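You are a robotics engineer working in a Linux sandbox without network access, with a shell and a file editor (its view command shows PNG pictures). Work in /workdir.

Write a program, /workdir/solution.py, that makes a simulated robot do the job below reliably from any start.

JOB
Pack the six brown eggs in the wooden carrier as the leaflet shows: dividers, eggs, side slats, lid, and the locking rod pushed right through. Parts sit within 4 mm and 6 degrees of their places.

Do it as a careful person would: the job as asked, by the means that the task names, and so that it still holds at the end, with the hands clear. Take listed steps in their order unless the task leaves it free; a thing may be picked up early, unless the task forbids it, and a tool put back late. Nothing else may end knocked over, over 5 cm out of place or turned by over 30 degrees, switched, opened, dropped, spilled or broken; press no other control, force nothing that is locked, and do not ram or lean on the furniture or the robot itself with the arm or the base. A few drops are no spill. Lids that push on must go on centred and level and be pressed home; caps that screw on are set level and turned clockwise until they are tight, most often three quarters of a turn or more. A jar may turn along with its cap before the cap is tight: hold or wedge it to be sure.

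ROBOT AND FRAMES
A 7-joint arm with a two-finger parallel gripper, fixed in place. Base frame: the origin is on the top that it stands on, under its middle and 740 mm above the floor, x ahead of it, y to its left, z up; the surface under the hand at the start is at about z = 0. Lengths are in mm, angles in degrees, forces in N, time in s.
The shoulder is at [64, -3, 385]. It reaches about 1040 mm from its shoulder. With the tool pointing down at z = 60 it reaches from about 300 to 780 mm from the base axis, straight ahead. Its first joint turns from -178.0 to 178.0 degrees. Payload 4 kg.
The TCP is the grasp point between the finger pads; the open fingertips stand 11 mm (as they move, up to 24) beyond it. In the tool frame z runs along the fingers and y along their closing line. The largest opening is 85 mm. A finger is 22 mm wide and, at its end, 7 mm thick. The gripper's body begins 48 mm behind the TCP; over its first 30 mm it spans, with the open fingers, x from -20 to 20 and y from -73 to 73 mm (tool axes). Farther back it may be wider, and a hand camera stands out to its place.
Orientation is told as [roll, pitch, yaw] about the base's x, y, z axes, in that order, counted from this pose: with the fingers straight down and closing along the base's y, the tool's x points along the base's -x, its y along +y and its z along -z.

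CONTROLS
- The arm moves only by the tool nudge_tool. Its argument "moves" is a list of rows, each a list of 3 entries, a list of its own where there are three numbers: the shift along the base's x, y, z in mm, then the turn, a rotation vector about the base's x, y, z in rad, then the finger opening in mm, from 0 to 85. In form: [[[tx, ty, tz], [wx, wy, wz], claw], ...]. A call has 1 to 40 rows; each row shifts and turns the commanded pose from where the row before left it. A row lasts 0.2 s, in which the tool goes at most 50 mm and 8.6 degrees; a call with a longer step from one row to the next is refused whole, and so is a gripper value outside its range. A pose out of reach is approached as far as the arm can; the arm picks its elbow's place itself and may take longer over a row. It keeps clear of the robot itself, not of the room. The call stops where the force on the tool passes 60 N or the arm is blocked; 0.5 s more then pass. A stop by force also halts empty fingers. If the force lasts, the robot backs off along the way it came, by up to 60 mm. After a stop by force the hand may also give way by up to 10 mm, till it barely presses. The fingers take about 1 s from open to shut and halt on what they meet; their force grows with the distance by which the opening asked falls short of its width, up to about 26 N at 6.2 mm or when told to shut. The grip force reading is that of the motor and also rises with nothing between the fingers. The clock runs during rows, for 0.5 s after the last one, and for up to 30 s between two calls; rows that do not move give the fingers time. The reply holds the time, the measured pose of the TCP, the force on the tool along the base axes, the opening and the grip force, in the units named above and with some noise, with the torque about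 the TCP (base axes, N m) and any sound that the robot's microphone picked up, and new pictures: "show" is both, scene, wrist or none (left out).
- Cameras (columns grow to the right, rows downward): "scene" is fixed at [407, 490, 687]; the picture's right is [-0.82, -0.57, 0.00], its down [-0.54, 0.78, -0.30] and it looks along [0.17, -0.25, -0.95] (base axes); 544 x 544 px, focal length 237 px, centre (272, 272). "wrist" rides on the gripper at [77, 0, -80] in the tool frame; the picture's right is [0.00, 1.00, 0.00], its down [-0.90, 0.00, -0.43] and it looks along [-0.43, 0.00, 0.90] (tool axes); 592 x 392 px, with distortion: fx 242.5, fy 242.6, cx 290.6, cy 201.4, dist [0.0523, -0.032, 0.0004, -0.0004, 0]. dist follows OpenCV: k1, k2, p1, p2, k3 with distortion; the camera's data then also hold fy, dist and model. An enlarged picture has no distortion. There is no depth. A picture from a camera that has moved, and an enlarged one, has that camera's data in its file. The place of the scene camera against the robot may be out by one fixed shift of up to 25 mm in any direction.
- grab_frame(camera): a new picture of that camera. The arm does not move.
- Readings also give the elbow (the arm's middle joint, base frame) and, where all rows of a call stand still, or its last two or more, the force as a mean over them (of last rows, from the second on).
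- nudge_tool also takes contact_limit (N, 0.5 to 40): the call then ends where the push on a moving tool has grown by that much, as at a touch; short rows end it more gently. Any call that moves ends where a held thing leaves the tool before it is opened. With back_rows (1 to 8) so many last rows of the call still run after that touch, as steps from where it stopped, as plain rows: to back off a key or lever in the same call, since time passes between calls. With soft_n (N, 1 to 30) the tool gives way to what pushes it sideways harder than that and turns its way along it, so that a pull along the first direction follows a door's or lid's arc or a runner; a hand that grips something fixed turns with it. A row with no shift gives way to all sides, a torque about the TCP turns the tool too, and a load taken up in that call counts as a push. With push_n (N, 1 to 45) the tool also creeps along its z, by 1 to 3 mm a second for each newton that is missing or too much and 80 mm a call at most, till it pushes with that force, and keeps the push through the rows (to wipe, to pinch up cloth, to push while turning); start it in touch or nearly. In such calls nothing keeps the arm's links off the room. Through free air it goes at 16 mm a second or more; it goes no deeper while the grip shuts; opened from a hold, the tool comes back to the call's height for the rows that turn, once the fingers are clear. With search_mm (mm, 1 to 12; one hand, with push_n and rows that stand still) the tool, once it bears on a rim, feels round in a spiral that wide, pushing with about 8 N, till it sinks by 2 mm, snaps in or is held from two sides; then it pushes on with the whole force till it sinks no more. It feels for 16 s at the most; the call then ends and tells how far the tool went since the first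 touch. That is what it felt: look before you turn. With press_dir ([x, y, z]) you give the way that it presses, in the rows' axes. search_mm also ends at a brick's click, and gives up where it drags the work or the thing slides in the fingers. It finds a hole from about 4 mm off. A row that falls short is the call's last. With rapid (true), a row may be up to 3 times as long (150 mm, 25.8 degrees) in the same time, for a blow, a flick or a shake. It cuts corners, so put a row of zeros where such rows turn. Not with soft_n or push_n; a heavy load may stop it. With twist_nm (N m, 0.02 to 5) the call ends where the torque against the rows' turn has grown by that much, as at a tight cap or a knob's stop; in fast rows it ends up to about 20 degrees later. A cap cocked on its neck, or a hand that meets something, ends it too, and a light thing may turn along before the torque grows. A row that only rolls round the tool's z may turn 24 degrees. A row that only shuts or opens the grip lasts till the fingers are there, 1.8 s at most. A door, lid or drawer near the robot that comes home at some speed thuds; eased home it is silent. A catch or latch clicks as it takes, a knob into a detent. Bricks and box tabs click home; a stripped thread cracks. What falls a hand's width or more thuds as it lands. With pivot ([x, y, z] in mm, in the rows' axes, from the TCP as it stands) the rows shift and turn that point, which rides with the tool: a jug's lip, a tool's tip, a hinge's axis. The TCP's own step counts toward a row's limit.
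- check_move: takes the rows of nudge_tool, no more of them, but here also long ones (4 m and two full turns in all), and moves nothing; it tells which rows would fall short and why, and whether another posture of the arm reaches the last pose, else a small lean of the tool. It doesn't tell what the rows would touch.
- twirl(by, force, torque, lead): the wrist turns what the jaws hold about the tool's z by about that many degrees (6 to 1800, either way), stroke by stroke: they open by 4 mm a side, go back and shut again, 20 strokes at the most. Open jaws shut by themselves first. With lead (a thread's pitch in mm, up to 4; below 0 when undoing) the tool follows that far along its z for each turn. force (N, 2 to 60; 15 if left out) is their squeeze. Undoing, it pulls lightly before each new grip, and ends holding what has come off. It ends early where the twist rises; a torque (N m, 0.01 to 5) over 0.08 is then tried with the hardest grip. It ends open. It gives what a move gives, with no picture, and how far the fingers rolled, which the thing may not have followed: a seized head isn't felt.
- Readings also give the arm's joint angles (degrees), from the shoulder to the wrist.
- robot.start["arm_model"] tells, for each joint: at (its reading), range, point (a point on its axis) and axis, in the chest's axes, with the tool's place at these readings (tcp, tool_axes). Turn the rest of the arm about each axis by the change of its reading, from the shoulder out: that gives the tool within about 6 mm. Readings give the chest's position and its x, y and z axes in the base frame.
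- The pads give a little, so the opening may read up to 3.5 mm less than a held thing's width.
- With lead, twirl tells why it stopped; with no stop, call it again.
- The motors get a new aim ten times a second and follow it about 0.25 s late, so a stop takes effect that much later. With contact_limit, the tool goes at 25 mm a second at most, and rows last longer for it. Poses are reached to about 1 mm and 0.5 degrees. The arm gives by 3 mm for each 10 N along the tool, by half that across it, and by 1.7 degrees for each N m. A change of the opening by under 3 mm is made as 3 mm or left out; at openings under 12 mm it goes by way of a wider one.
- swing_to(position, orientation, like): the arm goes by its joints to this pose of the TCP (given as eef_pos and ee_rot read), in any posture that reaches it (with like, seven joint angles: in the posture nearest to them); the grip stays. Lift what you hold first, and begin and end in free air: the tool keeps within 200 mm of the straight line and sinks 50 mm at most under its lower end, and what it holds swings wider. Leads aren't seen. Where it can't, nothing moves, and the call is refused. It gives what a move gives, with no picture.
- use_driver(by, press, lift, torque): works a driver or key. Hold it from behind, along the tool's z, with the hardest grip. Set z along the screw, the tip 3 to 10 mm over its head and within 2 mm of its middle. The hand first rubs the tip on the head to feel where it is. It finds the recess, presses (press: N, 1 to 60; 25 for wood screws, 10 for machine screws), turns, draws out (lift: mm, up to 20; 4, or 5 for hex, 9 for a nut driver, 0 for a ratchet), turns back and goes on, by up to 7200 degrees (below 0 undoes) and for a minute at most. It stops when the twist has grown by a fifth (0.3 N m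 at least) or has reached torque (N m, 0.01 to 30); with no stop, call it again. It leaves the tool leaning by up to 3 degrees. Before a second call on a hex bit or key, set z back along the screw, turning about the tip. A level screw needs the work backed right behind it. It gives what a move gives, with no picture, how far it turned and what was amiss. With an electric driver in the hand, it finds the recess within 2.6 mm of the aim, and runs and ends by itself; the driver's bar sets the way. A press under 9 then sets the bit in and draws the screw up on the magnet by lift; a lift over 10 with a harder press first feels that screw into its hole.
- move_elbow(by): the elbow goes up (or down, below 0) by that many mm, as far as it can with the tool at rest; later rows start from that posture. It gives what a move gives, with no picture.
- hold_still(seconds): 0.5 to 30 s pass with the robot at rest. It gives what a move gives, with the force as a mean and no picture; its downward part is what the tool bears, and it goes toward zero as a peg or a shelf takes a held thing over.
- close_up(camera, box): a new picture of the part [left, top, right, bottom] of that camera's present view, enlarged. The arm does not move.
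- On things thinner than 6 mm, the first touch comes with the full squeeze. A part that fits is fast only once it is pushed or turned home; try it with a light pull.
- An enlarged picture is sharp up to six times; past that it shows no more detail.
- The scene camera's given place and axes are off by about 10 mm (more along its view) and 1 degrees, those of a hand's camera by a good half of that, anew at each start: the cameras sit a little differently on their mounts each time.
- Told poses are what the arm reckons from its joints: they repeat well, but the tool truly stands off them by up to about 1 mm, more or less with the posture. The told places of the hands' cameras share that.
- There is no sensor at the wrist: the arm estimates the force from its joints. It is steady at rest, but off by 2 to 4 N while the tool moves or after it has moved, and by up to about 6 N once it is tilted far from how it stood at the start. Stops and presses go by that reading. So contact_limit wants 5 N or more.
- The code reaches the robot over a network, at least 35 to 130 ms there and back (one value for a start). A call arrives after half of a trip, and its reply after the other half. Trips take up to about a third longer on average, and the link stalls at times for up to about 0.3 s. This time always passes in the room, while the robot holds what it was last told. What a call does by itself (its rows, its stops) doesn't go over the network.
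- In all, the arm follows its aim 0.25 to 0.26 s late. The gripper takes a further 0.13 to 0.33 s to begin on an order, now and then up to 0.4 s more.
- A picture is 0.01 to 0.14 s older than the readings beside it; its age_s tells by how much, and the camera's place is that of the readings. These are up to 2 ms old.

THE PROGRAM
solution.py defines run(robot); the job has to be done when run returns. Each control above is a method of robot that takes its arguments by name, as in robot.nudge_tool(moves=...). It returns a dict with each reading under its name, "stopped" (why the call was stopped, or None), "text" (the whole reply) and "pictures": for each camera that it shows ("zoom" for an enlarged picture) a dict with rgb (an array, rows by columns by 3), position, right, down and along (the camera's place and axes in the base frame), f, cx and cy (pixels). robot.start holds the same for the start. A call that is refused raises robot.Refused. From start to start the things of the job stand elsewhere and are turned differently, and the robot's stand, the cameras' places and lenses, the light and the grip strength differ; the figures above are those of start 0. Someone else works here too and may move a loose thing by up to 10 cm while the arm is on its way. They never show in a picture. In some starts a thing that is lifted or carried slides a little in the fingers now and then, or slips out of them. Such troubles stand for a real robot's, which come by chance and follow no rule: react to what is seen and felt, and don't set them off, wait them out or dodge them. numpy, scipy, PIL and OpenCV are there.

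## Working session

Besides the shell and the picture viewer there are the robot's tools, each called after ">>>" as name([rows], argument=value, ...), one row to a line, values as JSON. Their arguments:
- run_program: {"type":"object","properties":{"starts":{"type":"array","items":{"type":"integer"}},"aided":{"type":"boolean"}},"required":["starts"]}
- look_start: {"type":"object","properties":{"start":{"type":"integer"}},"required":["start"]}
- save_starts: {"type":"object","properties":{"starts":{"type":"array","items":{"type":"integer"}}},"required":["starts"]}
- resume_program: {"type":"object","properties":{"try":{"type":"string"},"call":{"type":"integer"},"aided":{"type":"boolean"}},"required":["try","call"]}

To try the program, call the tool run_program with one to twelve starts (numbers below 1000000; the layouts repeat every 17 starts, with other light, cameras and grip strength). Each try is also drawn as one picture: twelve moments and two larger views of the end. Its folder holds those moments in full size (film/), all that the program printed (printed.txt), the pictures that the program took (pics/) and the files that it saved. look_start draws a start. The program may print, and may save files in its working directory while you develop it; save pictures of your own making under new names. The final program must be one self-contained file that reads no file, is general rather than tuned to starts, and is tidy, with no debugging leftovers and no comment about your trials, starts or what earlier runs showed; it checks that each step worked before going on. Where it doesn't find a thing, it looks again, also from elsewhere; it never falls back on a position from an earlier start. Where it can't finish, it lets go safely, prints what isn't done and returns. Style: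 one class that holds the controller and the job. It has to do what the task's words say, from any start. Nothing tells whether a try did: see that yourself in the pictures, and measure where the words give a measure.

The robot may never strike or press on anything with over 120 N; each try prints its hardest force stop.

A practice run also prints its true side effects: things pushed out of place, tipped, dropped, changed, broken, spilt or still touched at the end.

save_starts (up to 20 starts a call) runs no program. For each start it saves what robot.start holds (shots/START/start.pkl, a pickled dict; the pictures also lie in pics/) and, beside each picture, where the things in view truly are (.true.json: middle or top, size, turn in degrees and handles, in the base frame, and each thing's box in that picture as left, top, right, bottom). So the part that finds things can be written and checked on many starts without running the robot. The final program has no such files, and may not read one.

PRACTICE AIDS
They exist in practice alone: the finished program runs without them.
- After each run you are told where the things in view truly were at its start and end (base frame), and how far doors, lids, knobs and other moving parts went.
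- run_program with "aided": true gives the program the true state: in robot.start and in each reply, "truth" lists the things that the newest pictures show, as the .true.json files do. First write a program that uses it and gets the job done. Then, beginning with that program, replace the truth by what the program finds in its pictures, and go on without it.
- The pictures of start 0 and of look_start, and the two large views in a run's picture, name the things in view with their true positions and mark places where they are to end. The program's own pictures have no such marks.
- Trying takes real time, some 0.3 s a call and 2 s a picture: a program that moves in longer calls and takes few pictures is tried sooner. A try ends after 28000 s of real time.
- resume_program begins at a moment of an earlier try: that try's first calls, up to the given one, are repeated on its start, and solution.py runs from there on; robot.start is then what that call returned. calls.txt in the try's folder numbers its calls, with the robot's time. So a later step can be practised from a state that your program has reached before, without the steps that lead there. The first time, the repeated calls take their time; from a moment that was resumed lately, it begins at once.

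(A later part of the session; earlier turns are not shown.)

View /workdir/tmp/m.jpg

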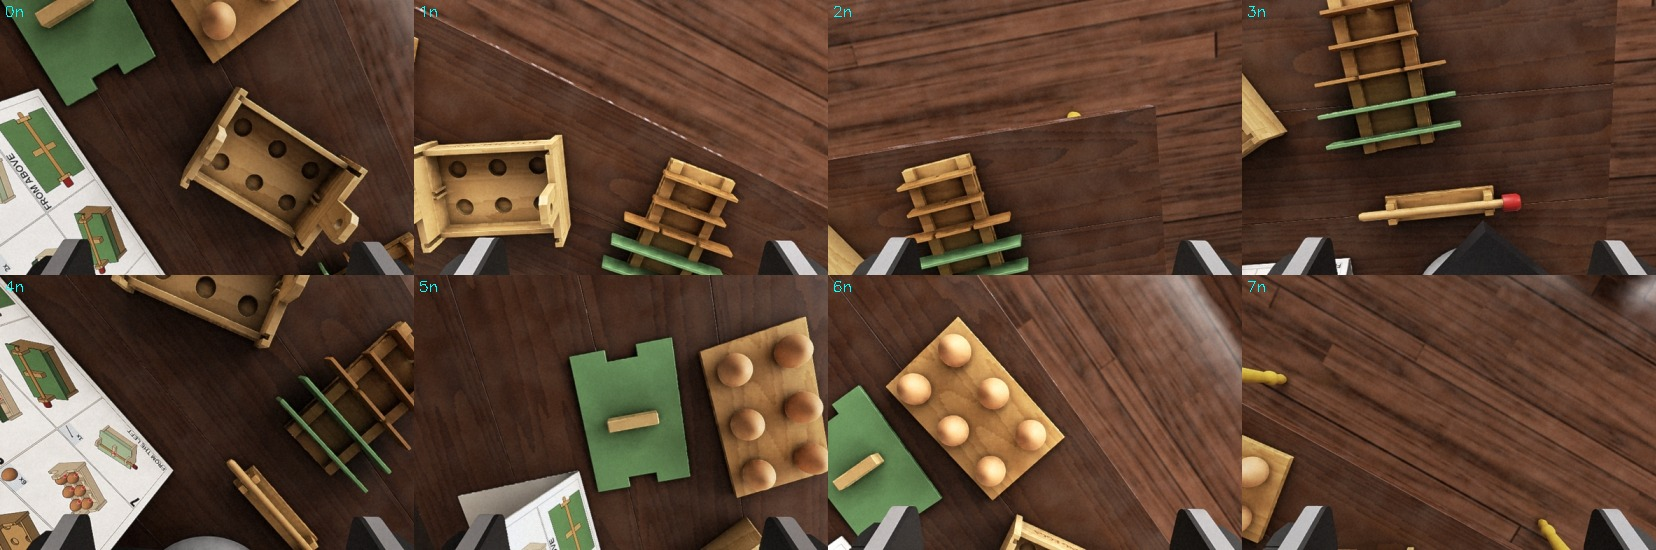

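```bash
cd /workdir && cat mk.sh && cat var.py && cat src/1_head.py
```

```text
#!/bin/bash
cat src/[0-9]*.py "$@" > solution.py && python3 -m py_compile solution.py
KINDS = ("long", "short", "egg", "slat", "lid", "rod")
PRESS = 0.0
"""Packs six eggs in the wooden carrier: dividers, eggs, side slats, lid and locking rod.

Poses are 4 x 4 matrices in the base frame, in mm. Each part is known by its shape, and is
located by fitting the edges of that shape to pictures of the hand camera.
"""
from types import SimpleNamespace

import cv2
import numpy as np
from scipy.linalg import block_diag
from scipy.ndimage import maximum_filter1d
from scipy.optimize import least_squares
from scipy.spatial.transform import Rotation

# Shapes as boxes (x0, x1, y0, y1, z0, z1), each mirrored in x and y; x runs along the part.
BOXES = {
    "carrier": [(-85, 85, -56.5, 56.5, 0, 12.1), (-85, 85, 56.5, 63.8, 0, 41),
                (85, 95, -70, 70, 0, 41), (85, 95, -56.95, 56.95, 41, 72.3),
                (90.8, 95, 56.95, 62.95, 41, 72.3), (85, 95, 62.95, 70, 41, 72.3),
                (85, 95, -20, 20, 72.3, 120), (85, 95, -11.7, 11.7, 120, 128),
                (80, 85, 2.5, 6.5, 12.1, 39)],
    "long": [(-84.5, 84.5, -2, 2, 2, 14), (-82.5, 82.5, -2, 2, 0, 2),
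             (31.5, 84.5, -2, 2, 14, 26), (33, 82.5, -2, 2, 26, 28),
             (-26.5, 26.5, -2, 2, 14, 26), (-25, 25, -2, 2, 26, 28)],
    "short": [(-55, 55, -2, 2, 14, 26), (-53, 53, -2, 2, 26, 28),
              (2.5, 55, -2, 2, 2, 14), (4, 53, -2, 2, 0, 2)],
    "slat": [(-90, 90, -2.5, 2.5, 0, 31)],
    "lid": [(-84.2, 84.2, -21.2, 21.2, 0, 6), (-100, 100, 21.2, 70, 0, 6),
            (-8, 8, -34.7, 34.7, 6, 30)],
    "rack": [(-50, 50, -100, 100, 0, 10), (34, 50, 3, 37, 10, 18),
             (34, 50, 43, 77, 10, 18), (34, 50, 83, 100, 10, 18)],
    "board": [(-110, 110, -70, 70, 0, 14)],
    "egg": [(-20.8, 20.8, -11, 11, -17, 13), (-11, 11, -20.8, 20.8, -17, 13),
            (-16, 16, -16, 16, -23, 20), (-9, 9, -9, 9, -28, 28)],
    "rod": [(-91, 115, -6, 6, -6, 6), (-115, -91, -12, 12, -12, 12)],
    "stand": [(-122, 122, -180, 180, 78, 101)],
}
# Each plate's least tilt of the hand and the place of the grip along it.
PLATES = {"long": (12, 3), "short": (22, -15), "slat": (0, 8)}
GREEN = ("slat", "lid")
CELLS = [(x, y) for x in (-57.85, 0.0, 57.85) for y in (-28.85, 28.85)]
FLOOR_Z, CELL_WALL_Z, END_WALL_Z, POST_Z, BORE_Z = 12.1, 41.0, 72.3, 128.0, 110.55
CUP_RADIUS, BORE_RADIUS = 12.45, 6.7
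NOTCH_X, GROOVE_Y = 29.0, 59.95
EGG_RADIUS, EGG_HALF, EGG_TAPER, EGG_WAIST, EGG_SEAT_Z = 20.8, 28.0, 0.11, -3.0, 34.7

HAND_DOWN = np.diag([1.0, -1.0, -1.0])
READING_ZERO = np.diag([-1.0, 1.0, -1.0])
TRAVEL_Z, SWING_Z = 195.0, 370.0
OPEN = 85.0


class EggPacker:
    """The robot's controller and the packing job. A step that fails raises RuntimeError."""

    def __init__(self, robot):
        self.robot = robot
        self.read(robot.start)
        self.command = self.tool.copy()
        self.claw = OPEN
        self.views = robot.start["pictures"]
        self.mount = self.inv(self.tool) @ self.told_camera(self.views["wrist"])
        self.camera_fix = {"wrist": np.eye(4), "scene": np.eye(4)}
        self.bloom = 0.7
        self.shapes = {kind: self.make_shape(kind) for kind in BOXES}
        self.things = [self.thing("stand", self.pose((0, 55, 0)))]
        self.carrier = None
        self.held = None
        self.egg_trim = np.zeros(2)
        self.measure_arm(robot.start)

    # ---------------------------------------------------------------- geometry

    @staticmethod
    def pose(position=(0, 0, 0), yaw=0.0, pitch=0.0, roll=0.0):
        out = np.eye(4)
        out[:3, :3] = Rotation.from_euler("ZYX", [yaw, pitch, roll], degrees=True).as_matrix()
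        out[:3, 3] = position
        return out

    @staticmethod
    def twist(six):
        """The pose of a shift (mm) and a rotation vector (degrees)."""
        out = np.eye(4)
        out[:3, :3] = Rotation.from_rotvec(six[3:], degrees=True).as_matrix()
        out[:3, 3] = six[:3]
        return out

    @staticmethod
    def turn_of(pose):
        return Rotation.from_matrix(pose[:3, :3]).as_rotvec(degrees=True)

    @staticmethod
    def yaw_of(pose):
        return float(np.degrees(np.arctan2(pose[1, 0], pose[0, 0])))

    @staticmethod
    def lean_of(pose):
        return float(np.degrees(np.arccos(np.clip(pose[2, 2], -1, 1))))

    @staticmethod
    def inv(pose):
        return np.linalg.inv(pose)

    @staticmethod
    def apply(pose, points):
        return np.asarray(points, float) @ pose[:3, :3].T + pose[:3, 3]

    @staticmethod
    def wrap(angle, period=360.0):
        return (angle + period / 2) % period - period / 2

    def difference(self, start, end):
        """The shift and turn, in start's axes, that lead from start to end."""
        change = self.inv(start) @ end
        return np.array([*change[:3, 3], *self.turn_of(change)])

    def raised(self, pose, by):
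        return self.pose((0, 0, by)) @ pose

    def backed(self, tool, by):
        return tool @ self.pose((0, 0, -by))

    def turned(self, pose, turn, about):
        """The pose turned by a rotation vector (degrees) about a point."""
        return self.twist([*about, *turn]) @ self.pose(-np.asarray(about)) @ pose

    @staticmethod
    def turn_between(first, second):
        """The least turn (degrees) that lays one direction on another."""
        return Rotation.align_vectors([second], [first])[0].as_rotvec(degrees=True)

    def hand(self, position, heading, tilt=0.0, roll=0.0):
        """A tool pose: the camera's side faces heading, and the fingers swing that way by tilt."""
        out = self.pose(position, heading, -tilt, roll)
        out[:3, :3] = out[:3, :3] @ HAND_DOWN
        return out

    # ------------------------------------------------------------------ shapes

    @staticmethod
    def thing(kind, pose):
        """A thing of the scene. Once it is packed, seat is its pose in the carrier."""
        return SimpleNamespace(kind=kind, pose=pose, seat=None)

    @staticmethod
    def mirrored(rows, in_x=True):
        boxes = {(*sorted((sx * x0, sx * x1)), *sorted((sy * y0, sy * y1)), z0, z1)
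                 for x0, x1, y0, y1, z0, z1 in rows
                 for sx in ((1, -1) if in_x else (1,)) for sy in (1, -1)}
        return np.array(sorted(boxes), float).reshape(-1, 3, 2)

    @staticmethod
    def box_distance(boxes, points):
        """How far each point is from the nearest box; below 0 inside one."""
        gap = np.maximum(boxes[None, :, :, 0] - points[:, None], points[:, None] - boxes[None, :, :, 1])
        return (np.linalg.norm(np.maximum(gap, 0), axis=2) + np.minimum(gap.max(2), 0)).min(1)

    @staticmethod
    def behind(boxes, points, eye, margin):
        """Which points the boxes, grown by margin, hide from the eye."""
        ray = (eye - points + 1e-7)[:, None]
        first = (boxes[None, :, :, 0] - margin - points[:, None]) / ray
        second = (boxes[None, :, :, 1] + margin - points[:, None]) / ray
        enter, leave = np.minimum(first, second).max(2), np.maximum(first, second).min(2)
        return ((leave > np.maximum(enter, 0)) & (enter < 1)).any(1)

    @staticmethod
    def circle(centre, radius, axis, count=20):
        angle = (np.arange(count)[:, None] + 0.5) * 2 * np.pi / count
        u, v = np.eye(3)[(axis + 1) % 3], np.eye(3)[(axis + 2) % 3]
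        return np.hstack([centre + radius * (np.cos(angle) * u + np.sin(angle) * v),
                          np.cos(angle) * v - np.sin(angle) * u])

    def box_edges(self, boxes, spacing):
        """Rows of point and direction along the outer edges of a union of boxes."""
        rows = []
        for low, high in boxes.transpose(0, 2, 1):
            for axis in range(3):
                count = max(3, int((high - low)[axis] / spacing))
                grid = np.meshgrid((np.arange(count) + 0.7) / (count + 0.4), (0, 1), (0, 1), indexing="ij")
                shares = np.roll(np.array(grid).T.reshape(-1, 3), axis, 1)
                rows.append(np.hstack([low + shares * (high - low), 0 * shares + np.eye(3)[axis]]))
        rows = np.vstack(rows)
        u, v = np.roll(rows[:, 3:], 1, 1), np.roll(rows[:, 3:], 2, 1)
        filled = sum(self.box_distance(boxes, rows[:, :3] + 0.05 * (a * u + b * v)) < 0
                     for a in (1, -1) for b in (1, -1))
        return rows[filled == 1]

    def make_shape(self, kind):
        boxes = self.mirrored(BOXES[kind], in_x=kind != "rod")
        edges = [self.box_edges(boxes, 4.0)]
        if kind == "carrier":
            edges += [self.circle((x, y, FLOOR_Z), CUP_RADIUS, 2) for x, y in CELLS]
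            edges += [self.circle((x, 0, BORE_Z), BORE_RADIUS, 0) for x in (-95, -85, 85, 95)]
        low, high = boxes[:, :, 0].min(0), boxes[:, :, 1].max(0)
        corners = np.array(np.meshgrid(*zip(low, high))).reshape(3, -1).T
        return SimpleNamespace(boxes=boxes, edges=np.vstack(edges), high=high, corners=corners)

    @staticmethod
    def limb(height, radius, slope, eye):
        """The outline of a body turned about z, as seen from the eye."""
        cosine = (radius + slope * (eye[2] - height)) / max(np.hypot(*eye[:2]), 1e-6)
        rows = []
        for side in (1, -1):
            angle = np.arctan2(eye[1], eye[0]) + side * np.arccos(np.clip(cosine, -1, 1))
            points = np.column_stack([radius * np.cos(angle), radius * np.sin(angle), height])
            along = np.cross(np.column_stack([np.cos(angle), np.sin(angle), -slope]), eye - points)
            rows.append(np.hstack([points, along / np.linalg.norm(along, axis=1)[:, None]])[abs(cosine) < 1])
        return np.vstack(rows)

    def rod_outline(self, eye):
        x = np.arange(-109.5, 115, 3.0)
        radius = np.where(x < -91, 12.0, np.interp(x, [109, 115], [6, 4]))
        sides = self.limb(x, radius, np.where(x > 109, -1 / 3, 0), np.roll(eye, -1))
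        rows = [sides[:, [2, 0, 1, 5, 3, 4]]]
        for place, size, facing in ((115, 4, 1), (-91, 12, 1), (-115, 9.3, -1)):
            rim = self.circle((place, 0, 0), size, 0, 28)
            near_side = rim[:, 1:3] @ eye[1:] > size ** 2
            rows.append(rim[near_side | (facing * (eye[0] - place) > 0)])
        return np.vstack(rows)

    @staticmethod
    def egg_outline(eye, count=72):
        def surface(unit):
            bulge = EGG_RADIUS * (1 - EGG_TAPER * unit[..., 2:])
            return np.concatenate([bulge * unit[..., :2], EGG_HALF * unit[..., 2:]], axis=-1)

        ahead = eye / np.linalg.norm(eye)
        u, v = np.linalg.svd(ahead[None])[2][1:]
        around = np.linspace(0, 2 * np.pi, count, endpoint=False)[:, None, None]
        rise = np.linspace(-0.7, 0.9, 65)[None, :, None]
        outward = np.cos(around) * u + np.sin(around) * v
        stretch = np.array([EGG_RADIUS, EGG_RADIUS, EGG_HALF])
        unit = (np.cos(rise) * outward + np.sin(rise) * ahead) / stretch
        points = surface(unit / np.linalg.norm(unit, axis=2, keepdims=True))
        spread = (points * outward).sum(2) / ((eye - points) @ ahead)
        rim = points[np.arange(count), spread.argmax(1)]
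        along = np.roll(rim, 1, 0) - np.roll(rim, -1, 0)
        return np.hstack([rim, along / np.linalg.norm(along, axis=1)[:, None]])

    def outline(self, kind, eye):
        """The edges of a shape that an eye, given in the shape's own frame, can see."""
        if kind == "egg":
            return self.egg_outline(eye)
        if kind == "rod":
            return self.rod_outline(eye)
        shape = self.shapes[kind]
        edges = shape.edges[~self.behind(shape.boxes, shape.edges[:, :3], eye, -0.02)]
        if kind in GREEN:
            return edges[~self.behind(shape.boxes, edges[:, :3], 2 * edges[:, :3] - eye, -0.02)]
        return edges

    @staticmethod
    def tip_length(opening):
        """How far the fingertips stand beyond the TCP."""
        return 11 + 0.93 * (np.sqrt(57.15 ** 2 - (opening / 2 - 4.9) ** 2) - 43.0)

    def hand_boxes(self, opening):
        half, tip = opening / 2, self.tip_length(opening)
        return self.mirrored([
            (-11, 11, half, half + 7.5, tip - 18, tip), (-11, 11, half, half + 14, tip - 34, tip - 18),
            (-14, 14, half, half + 34, tip - 46, tip - 34), (-20, 20, half, half + 40, -48, tip - 46),
            (-20, 20, -45, 45, -78, -48), (-14, 14, 45, min(65 + half / 3, 74), -78, -48),
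            (-38, 38, -38, 38, -300, -78), (-58, -38, -15, 15, -122, -72),
            (65, 100, -13, 13, -109, -74), (38, 85, -46, 46, -170, -138)], in_x=False)

    def clearance(self, tool, opening, without=None):
        """The least distance between the hand at that pose and the table or a known thing."""
        points = self.apply(tool, self.box_edges(self.hand_boxes(opening), 4.0)[:, :3])
        gaps = [self.box_distance(self.shapes[thing.kind].boxes, self.apply(self.inv(thing.pose), points)).min()
                for thing in self.things if thing is not without]
        return min([points[:, 2].min(), *gaps])
```

```bash
cd /workdir && cat src/2_motion.py src/3_vision.py
```

```text
    # ------------------------------------------------------------------ motion

    def measure_arm(self, start):
        model = start["arm_model"]
        joints = np.array(model["point"]) + start["chest position"]
        self.shoulder = np.array([*joints[0, :2], joints[1, 2]])
        self.hand_length = np.linalg.norm(np.array(model["tcp"]) - model["point"][5])
        upper, fore = np.linalg.norm(joints[3] - joints[1]), np.linalg.norm(joints[5] - joints[3])
        folded = np.sqrt(upper ** 2 + fore ** 2 + 2 * upper * fore * np.cos(np.radians(model["range"][3][1])))
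        self.wrist_range = (folded + 10, upper + fore - 14)

    def read(self, reply):
        self.tool = self.pose(reply["eef_pos"], *reply["ee_rot"][::-1])
        self.tool[:3, :3] = self.tool[:3, :3] @ READING_ZERO
        self.force = np.array(reply["ft_force"], float)
        self.torque = np.array(reply["torque"], float)
        self.width = float(reply["width"])
        self.joints = np.array(reply["joint angles"], float)
        self.stopped = reply["stopped"]

    def wrist_of(self, tool):
        return tool[:3, 3] - self.hand_length * tool[:3, 2] - self.shoulder

    def arm_coordinates(self, tool):
        """The wrist's bearing and radius, the TCP's height, and the hand's heading, tilt and roll."""
        wrist = self.wrist_of(tool)
        bearing = np.degrees(np.arctan2(wrist[1], wrist[0]))
        heading, pitch, roll = Rotation.from_matrix(tool[:3, :3] @ HAND_DOWN).as_euler("ZYX", degrees=True)
        return np.array([bearing, np.hypot(*wrist[:2]), tool[2, 3],
                         bearing + self.wrap(heading - bearing), -pitch, roll])

    def from_arm_coordinates(self, coordinates):
        bearing, radius, height, *angles = coordinates
        tool = self.hand((0, 0, height), *angles)
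        outward = np.array([np.cos(np.radians(bearing)), np.sin(np.radians(bearing))])
        tool[:2, 3] = self.shoulder[:2] + radius * outward + self.hand_length * tool[:2, 2]
        return tool

    def reachable(self, tool):
        bearing, _, _, heading, _, _ = self.arm_coordinates(tool)
        wrist = self.wrist_of(tool)
        span = np.linalg.norm(wrist)
        bent_back = span > 600 and tool[:3, 2] @ wrist / span < -0.45
        return self.wrist_range[0] < span < self.wrist_range[1] and abs(heading - bearing) < 150 and not bent_back

    def send(self, poses, **options):
        """Commands the poses, a row each. Tells whether the arm went all the way."""
        for first in range(0, len(poses), 40):
            rows = []
            for pose in poses[first:first + 40]:
                # The robot rounds each row, so the rest is carried on to the next.
                shift = (pose[:3, 3] - self.command[:3, 3]).round(1)
                turn = np.radians(self.turn_of(pose @ self.inv(self.command))).round(3)
                rows.append([shift.tolist(), turn.tolist(), float(self.claw)])
                self.command = self.pose(shift) @ self.turned(self.command, np.degrees(turn), self.command[:3, 3])
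            self.read(self.robot.nudge_tool(moves=rows, **options))
            if self.stopped or np.linalg.norm(self.tool[:3, 3] - self.command[:3, 3]) > 6:
                self.command = self.tool.copy()
                return False
        return True

    def line(self, start, end, step):
        shift, turn = end[:3, 3] - start[:3, 3], self.turn_of(self.inv(start) @ end)
        count = int(max(np.linalg.norm(shift) / step, np.linalg.norm(turn) / 6)) + 1
        return [self.pose(shift * share) @ start @ self.twist([0, 0, 0, *(turn * share)])
                for share in np.arange(1, count + 1) / count]

    def arc(self, start, end):
        """A way round the robot's base that starts and ends gently."""
        first, last = self.arm_coordinates(start), self.arm_coordinates(end)
        length = np.linalg.norm(end[:3, 3] - start[:3, 3])
        count = int(max(length / 26, np.abs(last - first)[3:].sum() / 5, abs(last[0] - first[0]) / 2.5)) + 1
        shares = (1 - np.cos(np.pi * np.arange(1, count + 1) / count)) / 2
        return [self.from_arm_coordinates(first + share * (last - first)) for share in shares]

    def move(self, target, step=20.0, **options):
        return self.send(self.line(self.command, target, step) + [target], **options)

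    def swing(self, target):
        """Goes to a pose in free air by the joints, ending with the elbow up and the wrist untwisted."""
        bearing, _, _, heading, _, _ = self.arm_coordinates(target)
        angles = Rotation.from_matrix(target[:3, :3] @ READING_ZERO).as_euler("xyz", degrees=True)
        self.read(self.robot.swing_to(position=target[:3, 3].tolist(), orientation=angles.tolist(),
                                      like=[float(bearing), 20, 0, 95, 0, 50, float(heading - bearing)]))
        self.command = self.tool.copy() if self.stopped else target

    def overhead(self, tool, height):
        """The pose raised to at least that height, and kept within reach."""
        if tool[2, 3] >= height:
            return tool
        high = self.raised(tool, height - tool[2, 3])
        coordinates = self.arm_coordinates(high)
        limits = np.square(self.wrist_range) - self.wrist_of(high)[2] ** 2
        coordinates[1] = np.clip(coordinates[1], *np.sqrt(np.maximum(limits, 0)))
        return self.from_arm_coordinates(coordinates)

    def travel(self, target, height=TRAVEL_Z, **options):
        """Goes up to at least that height, across, and down to the target."""
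        start, end = self.overhead(self.command, height), self.overhead(target, height)
        if height >= TRAVEL_Z and abs(self.wrap(self.joints[2])) > 25 and self.move(start, **options):
            self.read(self.robot.move_elbow(by=150))
        down = self.line(end, target, 20) + [target] * 3
        arrived = self.send(self.line(self.command, start, 20) + self.arc(start, end) + down, **options)
        if not arrived and not self.stopped and self.move(self.overhead(self.command, SWING_Z)):
            self.swing(self.overhead(target, SWING_Z))
            arrived = self.send(self.line(self.command, end, 20) + down, **options)
        if not arrived:
            raise RuntimeError(f"the arm did not get to {target[:3, 3].round()} ({self.stopped})")

    def grip(self, opening):
        self.claw = opening
        self.send([self.command] * 3)

    def settle(self, target, points, tolerance, tries=14):
        """Approaches the target anew until points that ride with the tool are where they should be.

        The tolerance is in mm along the hand's heading, across it, and upward.
        """
        axes = self.pose(yaw=self.yaw_of(target))[:3, :3]
        wanted = self.apply(target, points)
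        aim = target
        self.move(aim, 10)
        for attempt in range(tries):
            error = (self.apply(self.tool, points) - wanted) @ axes / tolerance
            if np.abs(error).max() < 1 + 0.04 * attempt:
                break
            turn = self.turn_of(self.inv(self.tool) @ target)
            askew = np.abs(error - error.mean(0)).max() > 0.6
            shift = -axes @ (error.mean(0) * tolerance)
            aim = self.pose(0.35 * shift) @ aim @ self.twist([0, 0, 0, *(0.35 * turn * askew)])
            side = (-1) ** attempt * (1.2 + 0.13 * (attempt % 5))
            away = self.pose((side, side, 1.3)) @ aim @ self.twist([0, 0, 0, 0, 0, 0.7 * side * askew])
            self.send([away, aim, aim])
        return (self.apply(self.tool, points) - wanted) @ axes

    # ---------------------------------------------------------------- pictures

    @staticmethod
    def told_camera(picture):
        out = np.eye(4)
        axes = np.column_stack([picture["right"], picture["down"], picture["along"]])
        out[:3, :3] = Rotation.from_matrix(axes).as_matrix()
        out[:3, 3] = picture["position"]
        return out

    def camera_of(self, shot):
        return shot.told @ self.camera_fix[shot.camera]

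    def project(self, shot, points):
        """Pixels and depths of points of the base frame."""
        local = self.apply(self.inv(self.camera_of(shot)), points)
        depth = np.maximum(local[..., 2:], 1.0)
        return shot.f * local[..., :2] / depth + shot.centre, depth[..., 0]

    def shoot(self, points=None, camera="wrist"):
        """A picture, enlarged as far as it still shows these points."""
        view = self.views[camera]
        size = np.array(view["rgb"].shape[1::-1], float)
        middle, half = size / 2, size / 2
        told = self.tool @ self.mount if camera == "wrist" else self.told_camera(view)
        if points is not None:
            local = self.apply(self.inv(told @ self.camera_fix[camera]), points)
            pixels = view["f"] * local[:, :2] / np.maximum(local[:, 2:], 10) + (view["cx"], view["cy"])
            low, high = np.clip(pixels.min(0) - 12, 0, size), np.clip(pixels.max(0) + 12, 0, size)
            half = size / 2 * np.clip(((high - low) / size).max(), 1 / 6, 1)
            middle = np.clip((low + high) / 2, half, size - half)
        box = [int(round(value)) for value in (*(middle - half), *(middle + half))]
        picture = self.robot.close_up(camera=camera, box=box)["pictures"]["zoom"]
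        if self.held:
            self.held.pose = self.tool @ self.held.in_hand
        return SimpleNamespace(camera=camera, rgb=np.asarray(picture["rgb"]), f=picture["f"], smooth={},
                               centre=np.array([picture["cx"], picture["cy"]]) - 0.5,
                               told=told, tool=self.tool, opening=self.width)

    def unhidden(self, shot, points, without=None):
        """Which points lie in the picture with neither the hand nor another known thing before them."""
        pixels, depth = self.project(shot, points)
        seen = (depth > 15) & (pixels > 3).all(1) & (pixels < np.array(shot.rgb.shape[1::-1]) - 4).all(1)
        hand = self.hand_boxes(shot.opening)
        solids = [(shot.tool, hand[hand[:, 0, 1] < 60] if shot.camera == "wrist" else hand, 1.5)]
        solids += [(thing.pose, self.shapes[thing.kind].boxes, -0.3) for thing in self.things if thing is not without]
        eye = self.camera_of(shot)[:3, 3]
        for pose, boxes, margin in solids:
            back = self.inv(pose)
            seen[seen] = ~self.behind(boxes, self.apply(back, points[seen]), self.apply(back, eye), margin)
        return seen

    def visible_edges(self, thing, pose, shot):
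        edges = self.outline(thing.kind, (self.inv(pose) @ self.camera_of(shot))[:3, 3])
        return edges[self.unhidden(shot, self.apply(pose, edges[:, :3]), thing)]

    @staticmethod
    def greenness(colours):
        return 400 * (colours[..., 1:2] - colours[..., :1]) / (colours[..., 1:2] + colours[..., :1] + 40)

    def scan_edges(self, kind, edges, pose, shot, span):
        """Measures the contrast across each edge, for span mm to both sides of where it should be.

        The slopes tell how the edges move in the picture with the pose and with the thing's thickness.
        """
        points = edges[:, :3]
        pixels, depth = self.project(shot, self.apply(pose, points))
        along = self.project(shot, self.apply(pose, points + 0.1 * edges[:, 3:]))[0] - pixels
        length = np.linalg.norm(along, axis=1) + 1e-9
        along /= length[:, None]
        normal = along[:, ::-1] * (1, -1)
        scale = shot.f / depth
        step = np.maximum(span * scale, 3.0) / 12
        blur = max(0.7, round(float(np.median(step)) * 1.4) / 2)
        if blur not in shot.smooth:
            shot.smooth[blur] = cv2.GaussianBlur(shot.rgb.astype(np.float32), (0, 0), blur)
        across = (step[:, None] * np.arange(-13, 14))[:, :, None] * normal[:, None]
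        colours = 0
        for aside in (-1.3 * blur, 0, 1.3 * blur):
            grid = ((pixels + aside * along)[:, None] + across).astype(np.float32)
            colours += cv2.remap(shot.smooth[blur], grid, None, cv2.INTER_CUBIC, borderMode=cv2.BORDER_REPLICATE) / 3
        if kind in GREEN:
            tones = self.greenness(colours)
            nearby = maximum_filter1d(tones[:, 1:-1, 0], 2 * int(3 * blur / np.median(step)) + 3)
            gain = np.clip(nearby / 15, 0, 1)
        else:
            tones, gain = colours, 160 / (colours[:, 1:-1].max(2) + 40)
        contrast = gain * np.linalg.norm(tones[:, 2:] - tones[:, :-2], axis=2)
        contrast *= ((length > 0.03 * scale) * np.hypot(blur, 1) / step)[:, None]
        moved = [self.apply(self.twist(0.01 * unit), points) for unit in np.eye(6)]
        moved.append(points + np.sign(points) * (0, 0.01, 0))
        slopes = [((self.project(shot, self.apply(pose, each))[0] - pixels) * normal).sum(1) / 0.01 for each in moved]
        return SimpleNamespace(points=points, pixels=pixels, normal=normal, scale=scale, step=step,
                               contrast=contrast, light=colours.sum(2), slopes=np.column_stack(slopes))

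    @staticmethod
    def nearest_edges(scan):
        """For each scan line its likeliest edge: offset in pixels, weight, and how far the light falls there.

        Blur makes the bright side of an edge look larger, in proportion to that fall.
        """
        contrast = scan.contrast
        inner = contrast[:, 1:-1]
        peaks = (inner >= contrast[:, 2:]) & (inner > contrast[:, :-2])
        score = peaks * inner * np.exp(-0.5 * (np.arange(-11, 12) / 7) ** 2)
        best, row = score.argmax(1) + 1, np.arange(len(contrast))
        before, peak, after = contrast[row, best - 1], contrast[row, best], contrast[row, best + 1]
        between = 0.5 * (before - after) / np.minimum(before - 2 * peak + after, -1e-6)
        aside = np.ceil(2 / scan.step).astype(int)
        near, far = (scan.light[row, np.clip(best + 1 + side * aside, 0, 26)] for side in (-1, 1))
        offset = (best - 12 + np.clip(between, -0.5, 0.5)) * scan.step
        return offset, np.clip(peak / 45, 0, 1) * peaks.any(1), (near - far) / (near + far + 5)

    @staticmethod
    def joined(scans):
        return SimpleNamespace(**{key: np.concatenate([vars(scan)[key] for scan in scans]) for key in vars(scans[0])})

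    @staticmethod
    def best_trial(scan, spread, span):
        """Of many small changes of pose, the one that lays the edges on the most contrast."""
        sway = np.abs(scan.slopes[:, :6] / scan.scale[:, None])
        limit = np.minimum(spread, 0.8 * span / (np.percentile(sway, 97, axis=0) + 1e-6))
        rows = np.arange(0, len(scan.step), len(scan.step) // 700 + 1)
        worth = scan.contrast / (scan.contrast + 40)

        def best(trials):
            columns = np.rint(trials * limit @ (scan.slopes / scan.step[:, None])[rows, :6].T).astype(int)
            return trials[(worth[rows, np.clip(columns + 12, 0, 24)].sum(1) - (trials ** 2).sum(1)).argmax()]

        cloud = np.random.default_rng(0).uniform(-1, 1, (2000, 6))
        cloud[0] = 0
        trial = best(cloud)
        for size in (0.5, 0.25):
            trial = best(np.clip(trial + size * cloud[:500], -1, 1))
            for unit in np.eye(6):
                trial = best(np.clip(trial + np.linspace(-2, 2, 81)[:, None] * unit, -1, 1))
        return trial

    def fit(self, thing, shots, spread, span):
        """Fits a thing's edges to the pictures, starting from its present pose.

        spread tells how far it may be off along and about its own axes, and span how far (mm) an
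        edge may be from its place. Gives the pose and the share of the edges that were found.
        """
        pose, spread = thing.pose, np.array(spread, float)
        stages = [(span * 0.55 ** k, True) for k in range(8) if span * 0.55 ** k > 1.6]
        support = 0.0
        for stage, (reach, coarse) in enumerate(stages + [(1.6, False), (1.0, False), (0.7, False)]):
            if stage <= len(stages):
                edges = [(self.visible_edges(thing, pose, shot), shot) for shot in shots]
            scans = [self.scan_edges(thing.kind, rows, pose, shot, reach) for rows, shot in edges if len(rows) > 5]
            if not scans:
                return thing.pose, 0.0
            scan = self.joined(scans)
            if coarse:
                pose = pose @ self.twist(self.best_trial(scan, spread * 0.6 ** stage, reach))
                continue
            offset, weight, fall = self.nearest_edges(scan)
            offset -= self.bloom * fall
            noise = np.hypot(0.35, 0.2 * reach * scan.scale)
            # The thickness and each picture's place are left a little free, so that they do not bend the pose.
            slopes = np.hstack([scan.slopes, block_diag(*[each.normal * each.scale[:, None] for each in scans])])
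            freedom = np.array([*spread, 0.2, *np.repeat([0.05] + [0.3] * (len(scans) - 1), 2)])
            gone, change = np.zeros((2, len(freedom)))
            gone[:6] = self.difference(thing.pose, pose)
            for slack in (3, 2, 1.5, 1, 1):
                miss = (offset - slopes @ change) / noise
                trust = (0.15 * weight ** 2 / noise ** 2 / (1 + (miss / slack) ** 2))[:, None] * slopes
                change = np.linalg.solve(trust.T @ slopes + np.diag(freedom ** -2),
                                         trust.T @ offset - gone / freedom ** 2)
            pose = pose @ self.twist(change[:6])
            support = float(np.mean((np.abs(miss) < 2.2) & (weight > 0.25)))
        return pose, support

    def calibrate(self, shots):
        """Finds how the hand camera truly sits, from views of the carrier from several sides."""
        matches = []
        for shot in shots:
            rough = self.thing("carrier", self.carrier.pose)
            self.things, known = [rough], self.things
            rough.pose = self.fit(rough, [shot], (14, 14, 14, 0.5, 0.5, 3), 18)[0]
            pose, support = self.fit(rough, [shot], (4, 4, 4, 1.5, 1.5, 1.5), 4)
            if support > 0.45:
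                scan = self.scan_edges("carrier", self.visible_edges(rough, pose, shot), pose, shot, 1.0)
                matches.append((shot, scan, *self.nearest_edges(scan)))
            self.things = known
        if len(matches) < 3:
            raise RuntimeError("the carrier was not seen well enough to calibrate the hand camera")

        def misses(values):
            self.camera_fix["wrist"] = self.twist(values[:6])
            out = [values / freedom]
            for (shot, scan, offset, weight, fall), arm_error in zip(matches, values[13:].reshape(-1, 3)):
                points = self.apply(self.carrier.pose @ self.twist(values[6:12]), scan.points) + arm_error
                miss = ((self.project(shot, points)[0] - scan.pixels) * scan.normal).sum(1) - offset + values[12] * fall
                miss *= weight / np.hypot(0.3, 0.15 * scan.scale)
                out.append(0.3 * miss / (1 + miss ** 2) ** 0.25)
            return np.concatenate(out)

        freedom = np.array([8, 8, 8, 1, 1, 1, 20, 20, 0.3, 0.03, 0.03, 5, 1] + [0.3] * 3 * len(matches))
        values = least_squares(misses, np.zeros(len(freedom))).x
        self.camera_fix["wrist"] = self.twist(values[:6])
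        self.carrier.pose = self.carrier.pose @ self.twist(values[6:12])
        self.bloom = values[12]

    def calibrate_scene(self):
        """Finds how the scene camera truly sits, from its view of the carrier."""
        corners, before = self.corners_of(self.carrier), self.camera_fix["scene"]
        for margin, spread, span in ((45, (35, 35, 35, 0.5, 0.5, 1), 45), (10, (8, 8, 8, 1, 1, 1), 8),
                                     (10, (4, 4, 4, 0.7, 0.7, 0.7), 2)):
            shot = self.shoot(np.vstack([corners - margin, corners + margin]), "scene")
            pose, support = self.fit(self.carrier, [shot], spread, span)
            self.camera_fix["scene"] = self.inv(shot.told) @ self.carrier.pose @ self.inv(pose) @ self.camera_of(shot)
        if support < 0.45:
            self.camera_fix["scene"] = before
        return support >= 0.45

    def viewpoint(self, point, heading, distance, tilt=25.0):
        """A pose within reach from which the hand camera looks at the point, as near as may be to that asked."""
        options = sorted(((turn, lean, roll) for turn in (0, -30, 30, -60, 60, 180) for lean in range(-40, 41, 8)
                          for roll in range(-32, 33, 8)), key=lambda o: abs(o[0]) / 2 + abs(o[1]) + 1.3 * abs(o[2]))
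        for turn, lean, roll in options:
            tool = self.hand((0, 0, 0), heading + turn, tilt + lean, roll)
            tool[:3, 3] = point - self.apply(tool @ self.mount, (0, -0.08 * distance, distance))
            if self.reachable(tool) and self.clearance(tool, self.width, self.held) > 15:
                return tool
        raise RuntimeError(f"no view of {np.round(point)} is within reach")

    def corners_of(self, thing):
        return self.apply(thing.pose, self.shapes[thing.kind].corners)

    def look_at(self, thing, heading, distance, tilt=25.0, aside=0.0):
        point = self.corners_of(thing).mean(0) + aside * self.pose(yaw=heading)[:3, 1]
        self.travel(self.viewpoint(point, heading, distance, tilt))
        return self.shoot(self.corners_of(thing))
```

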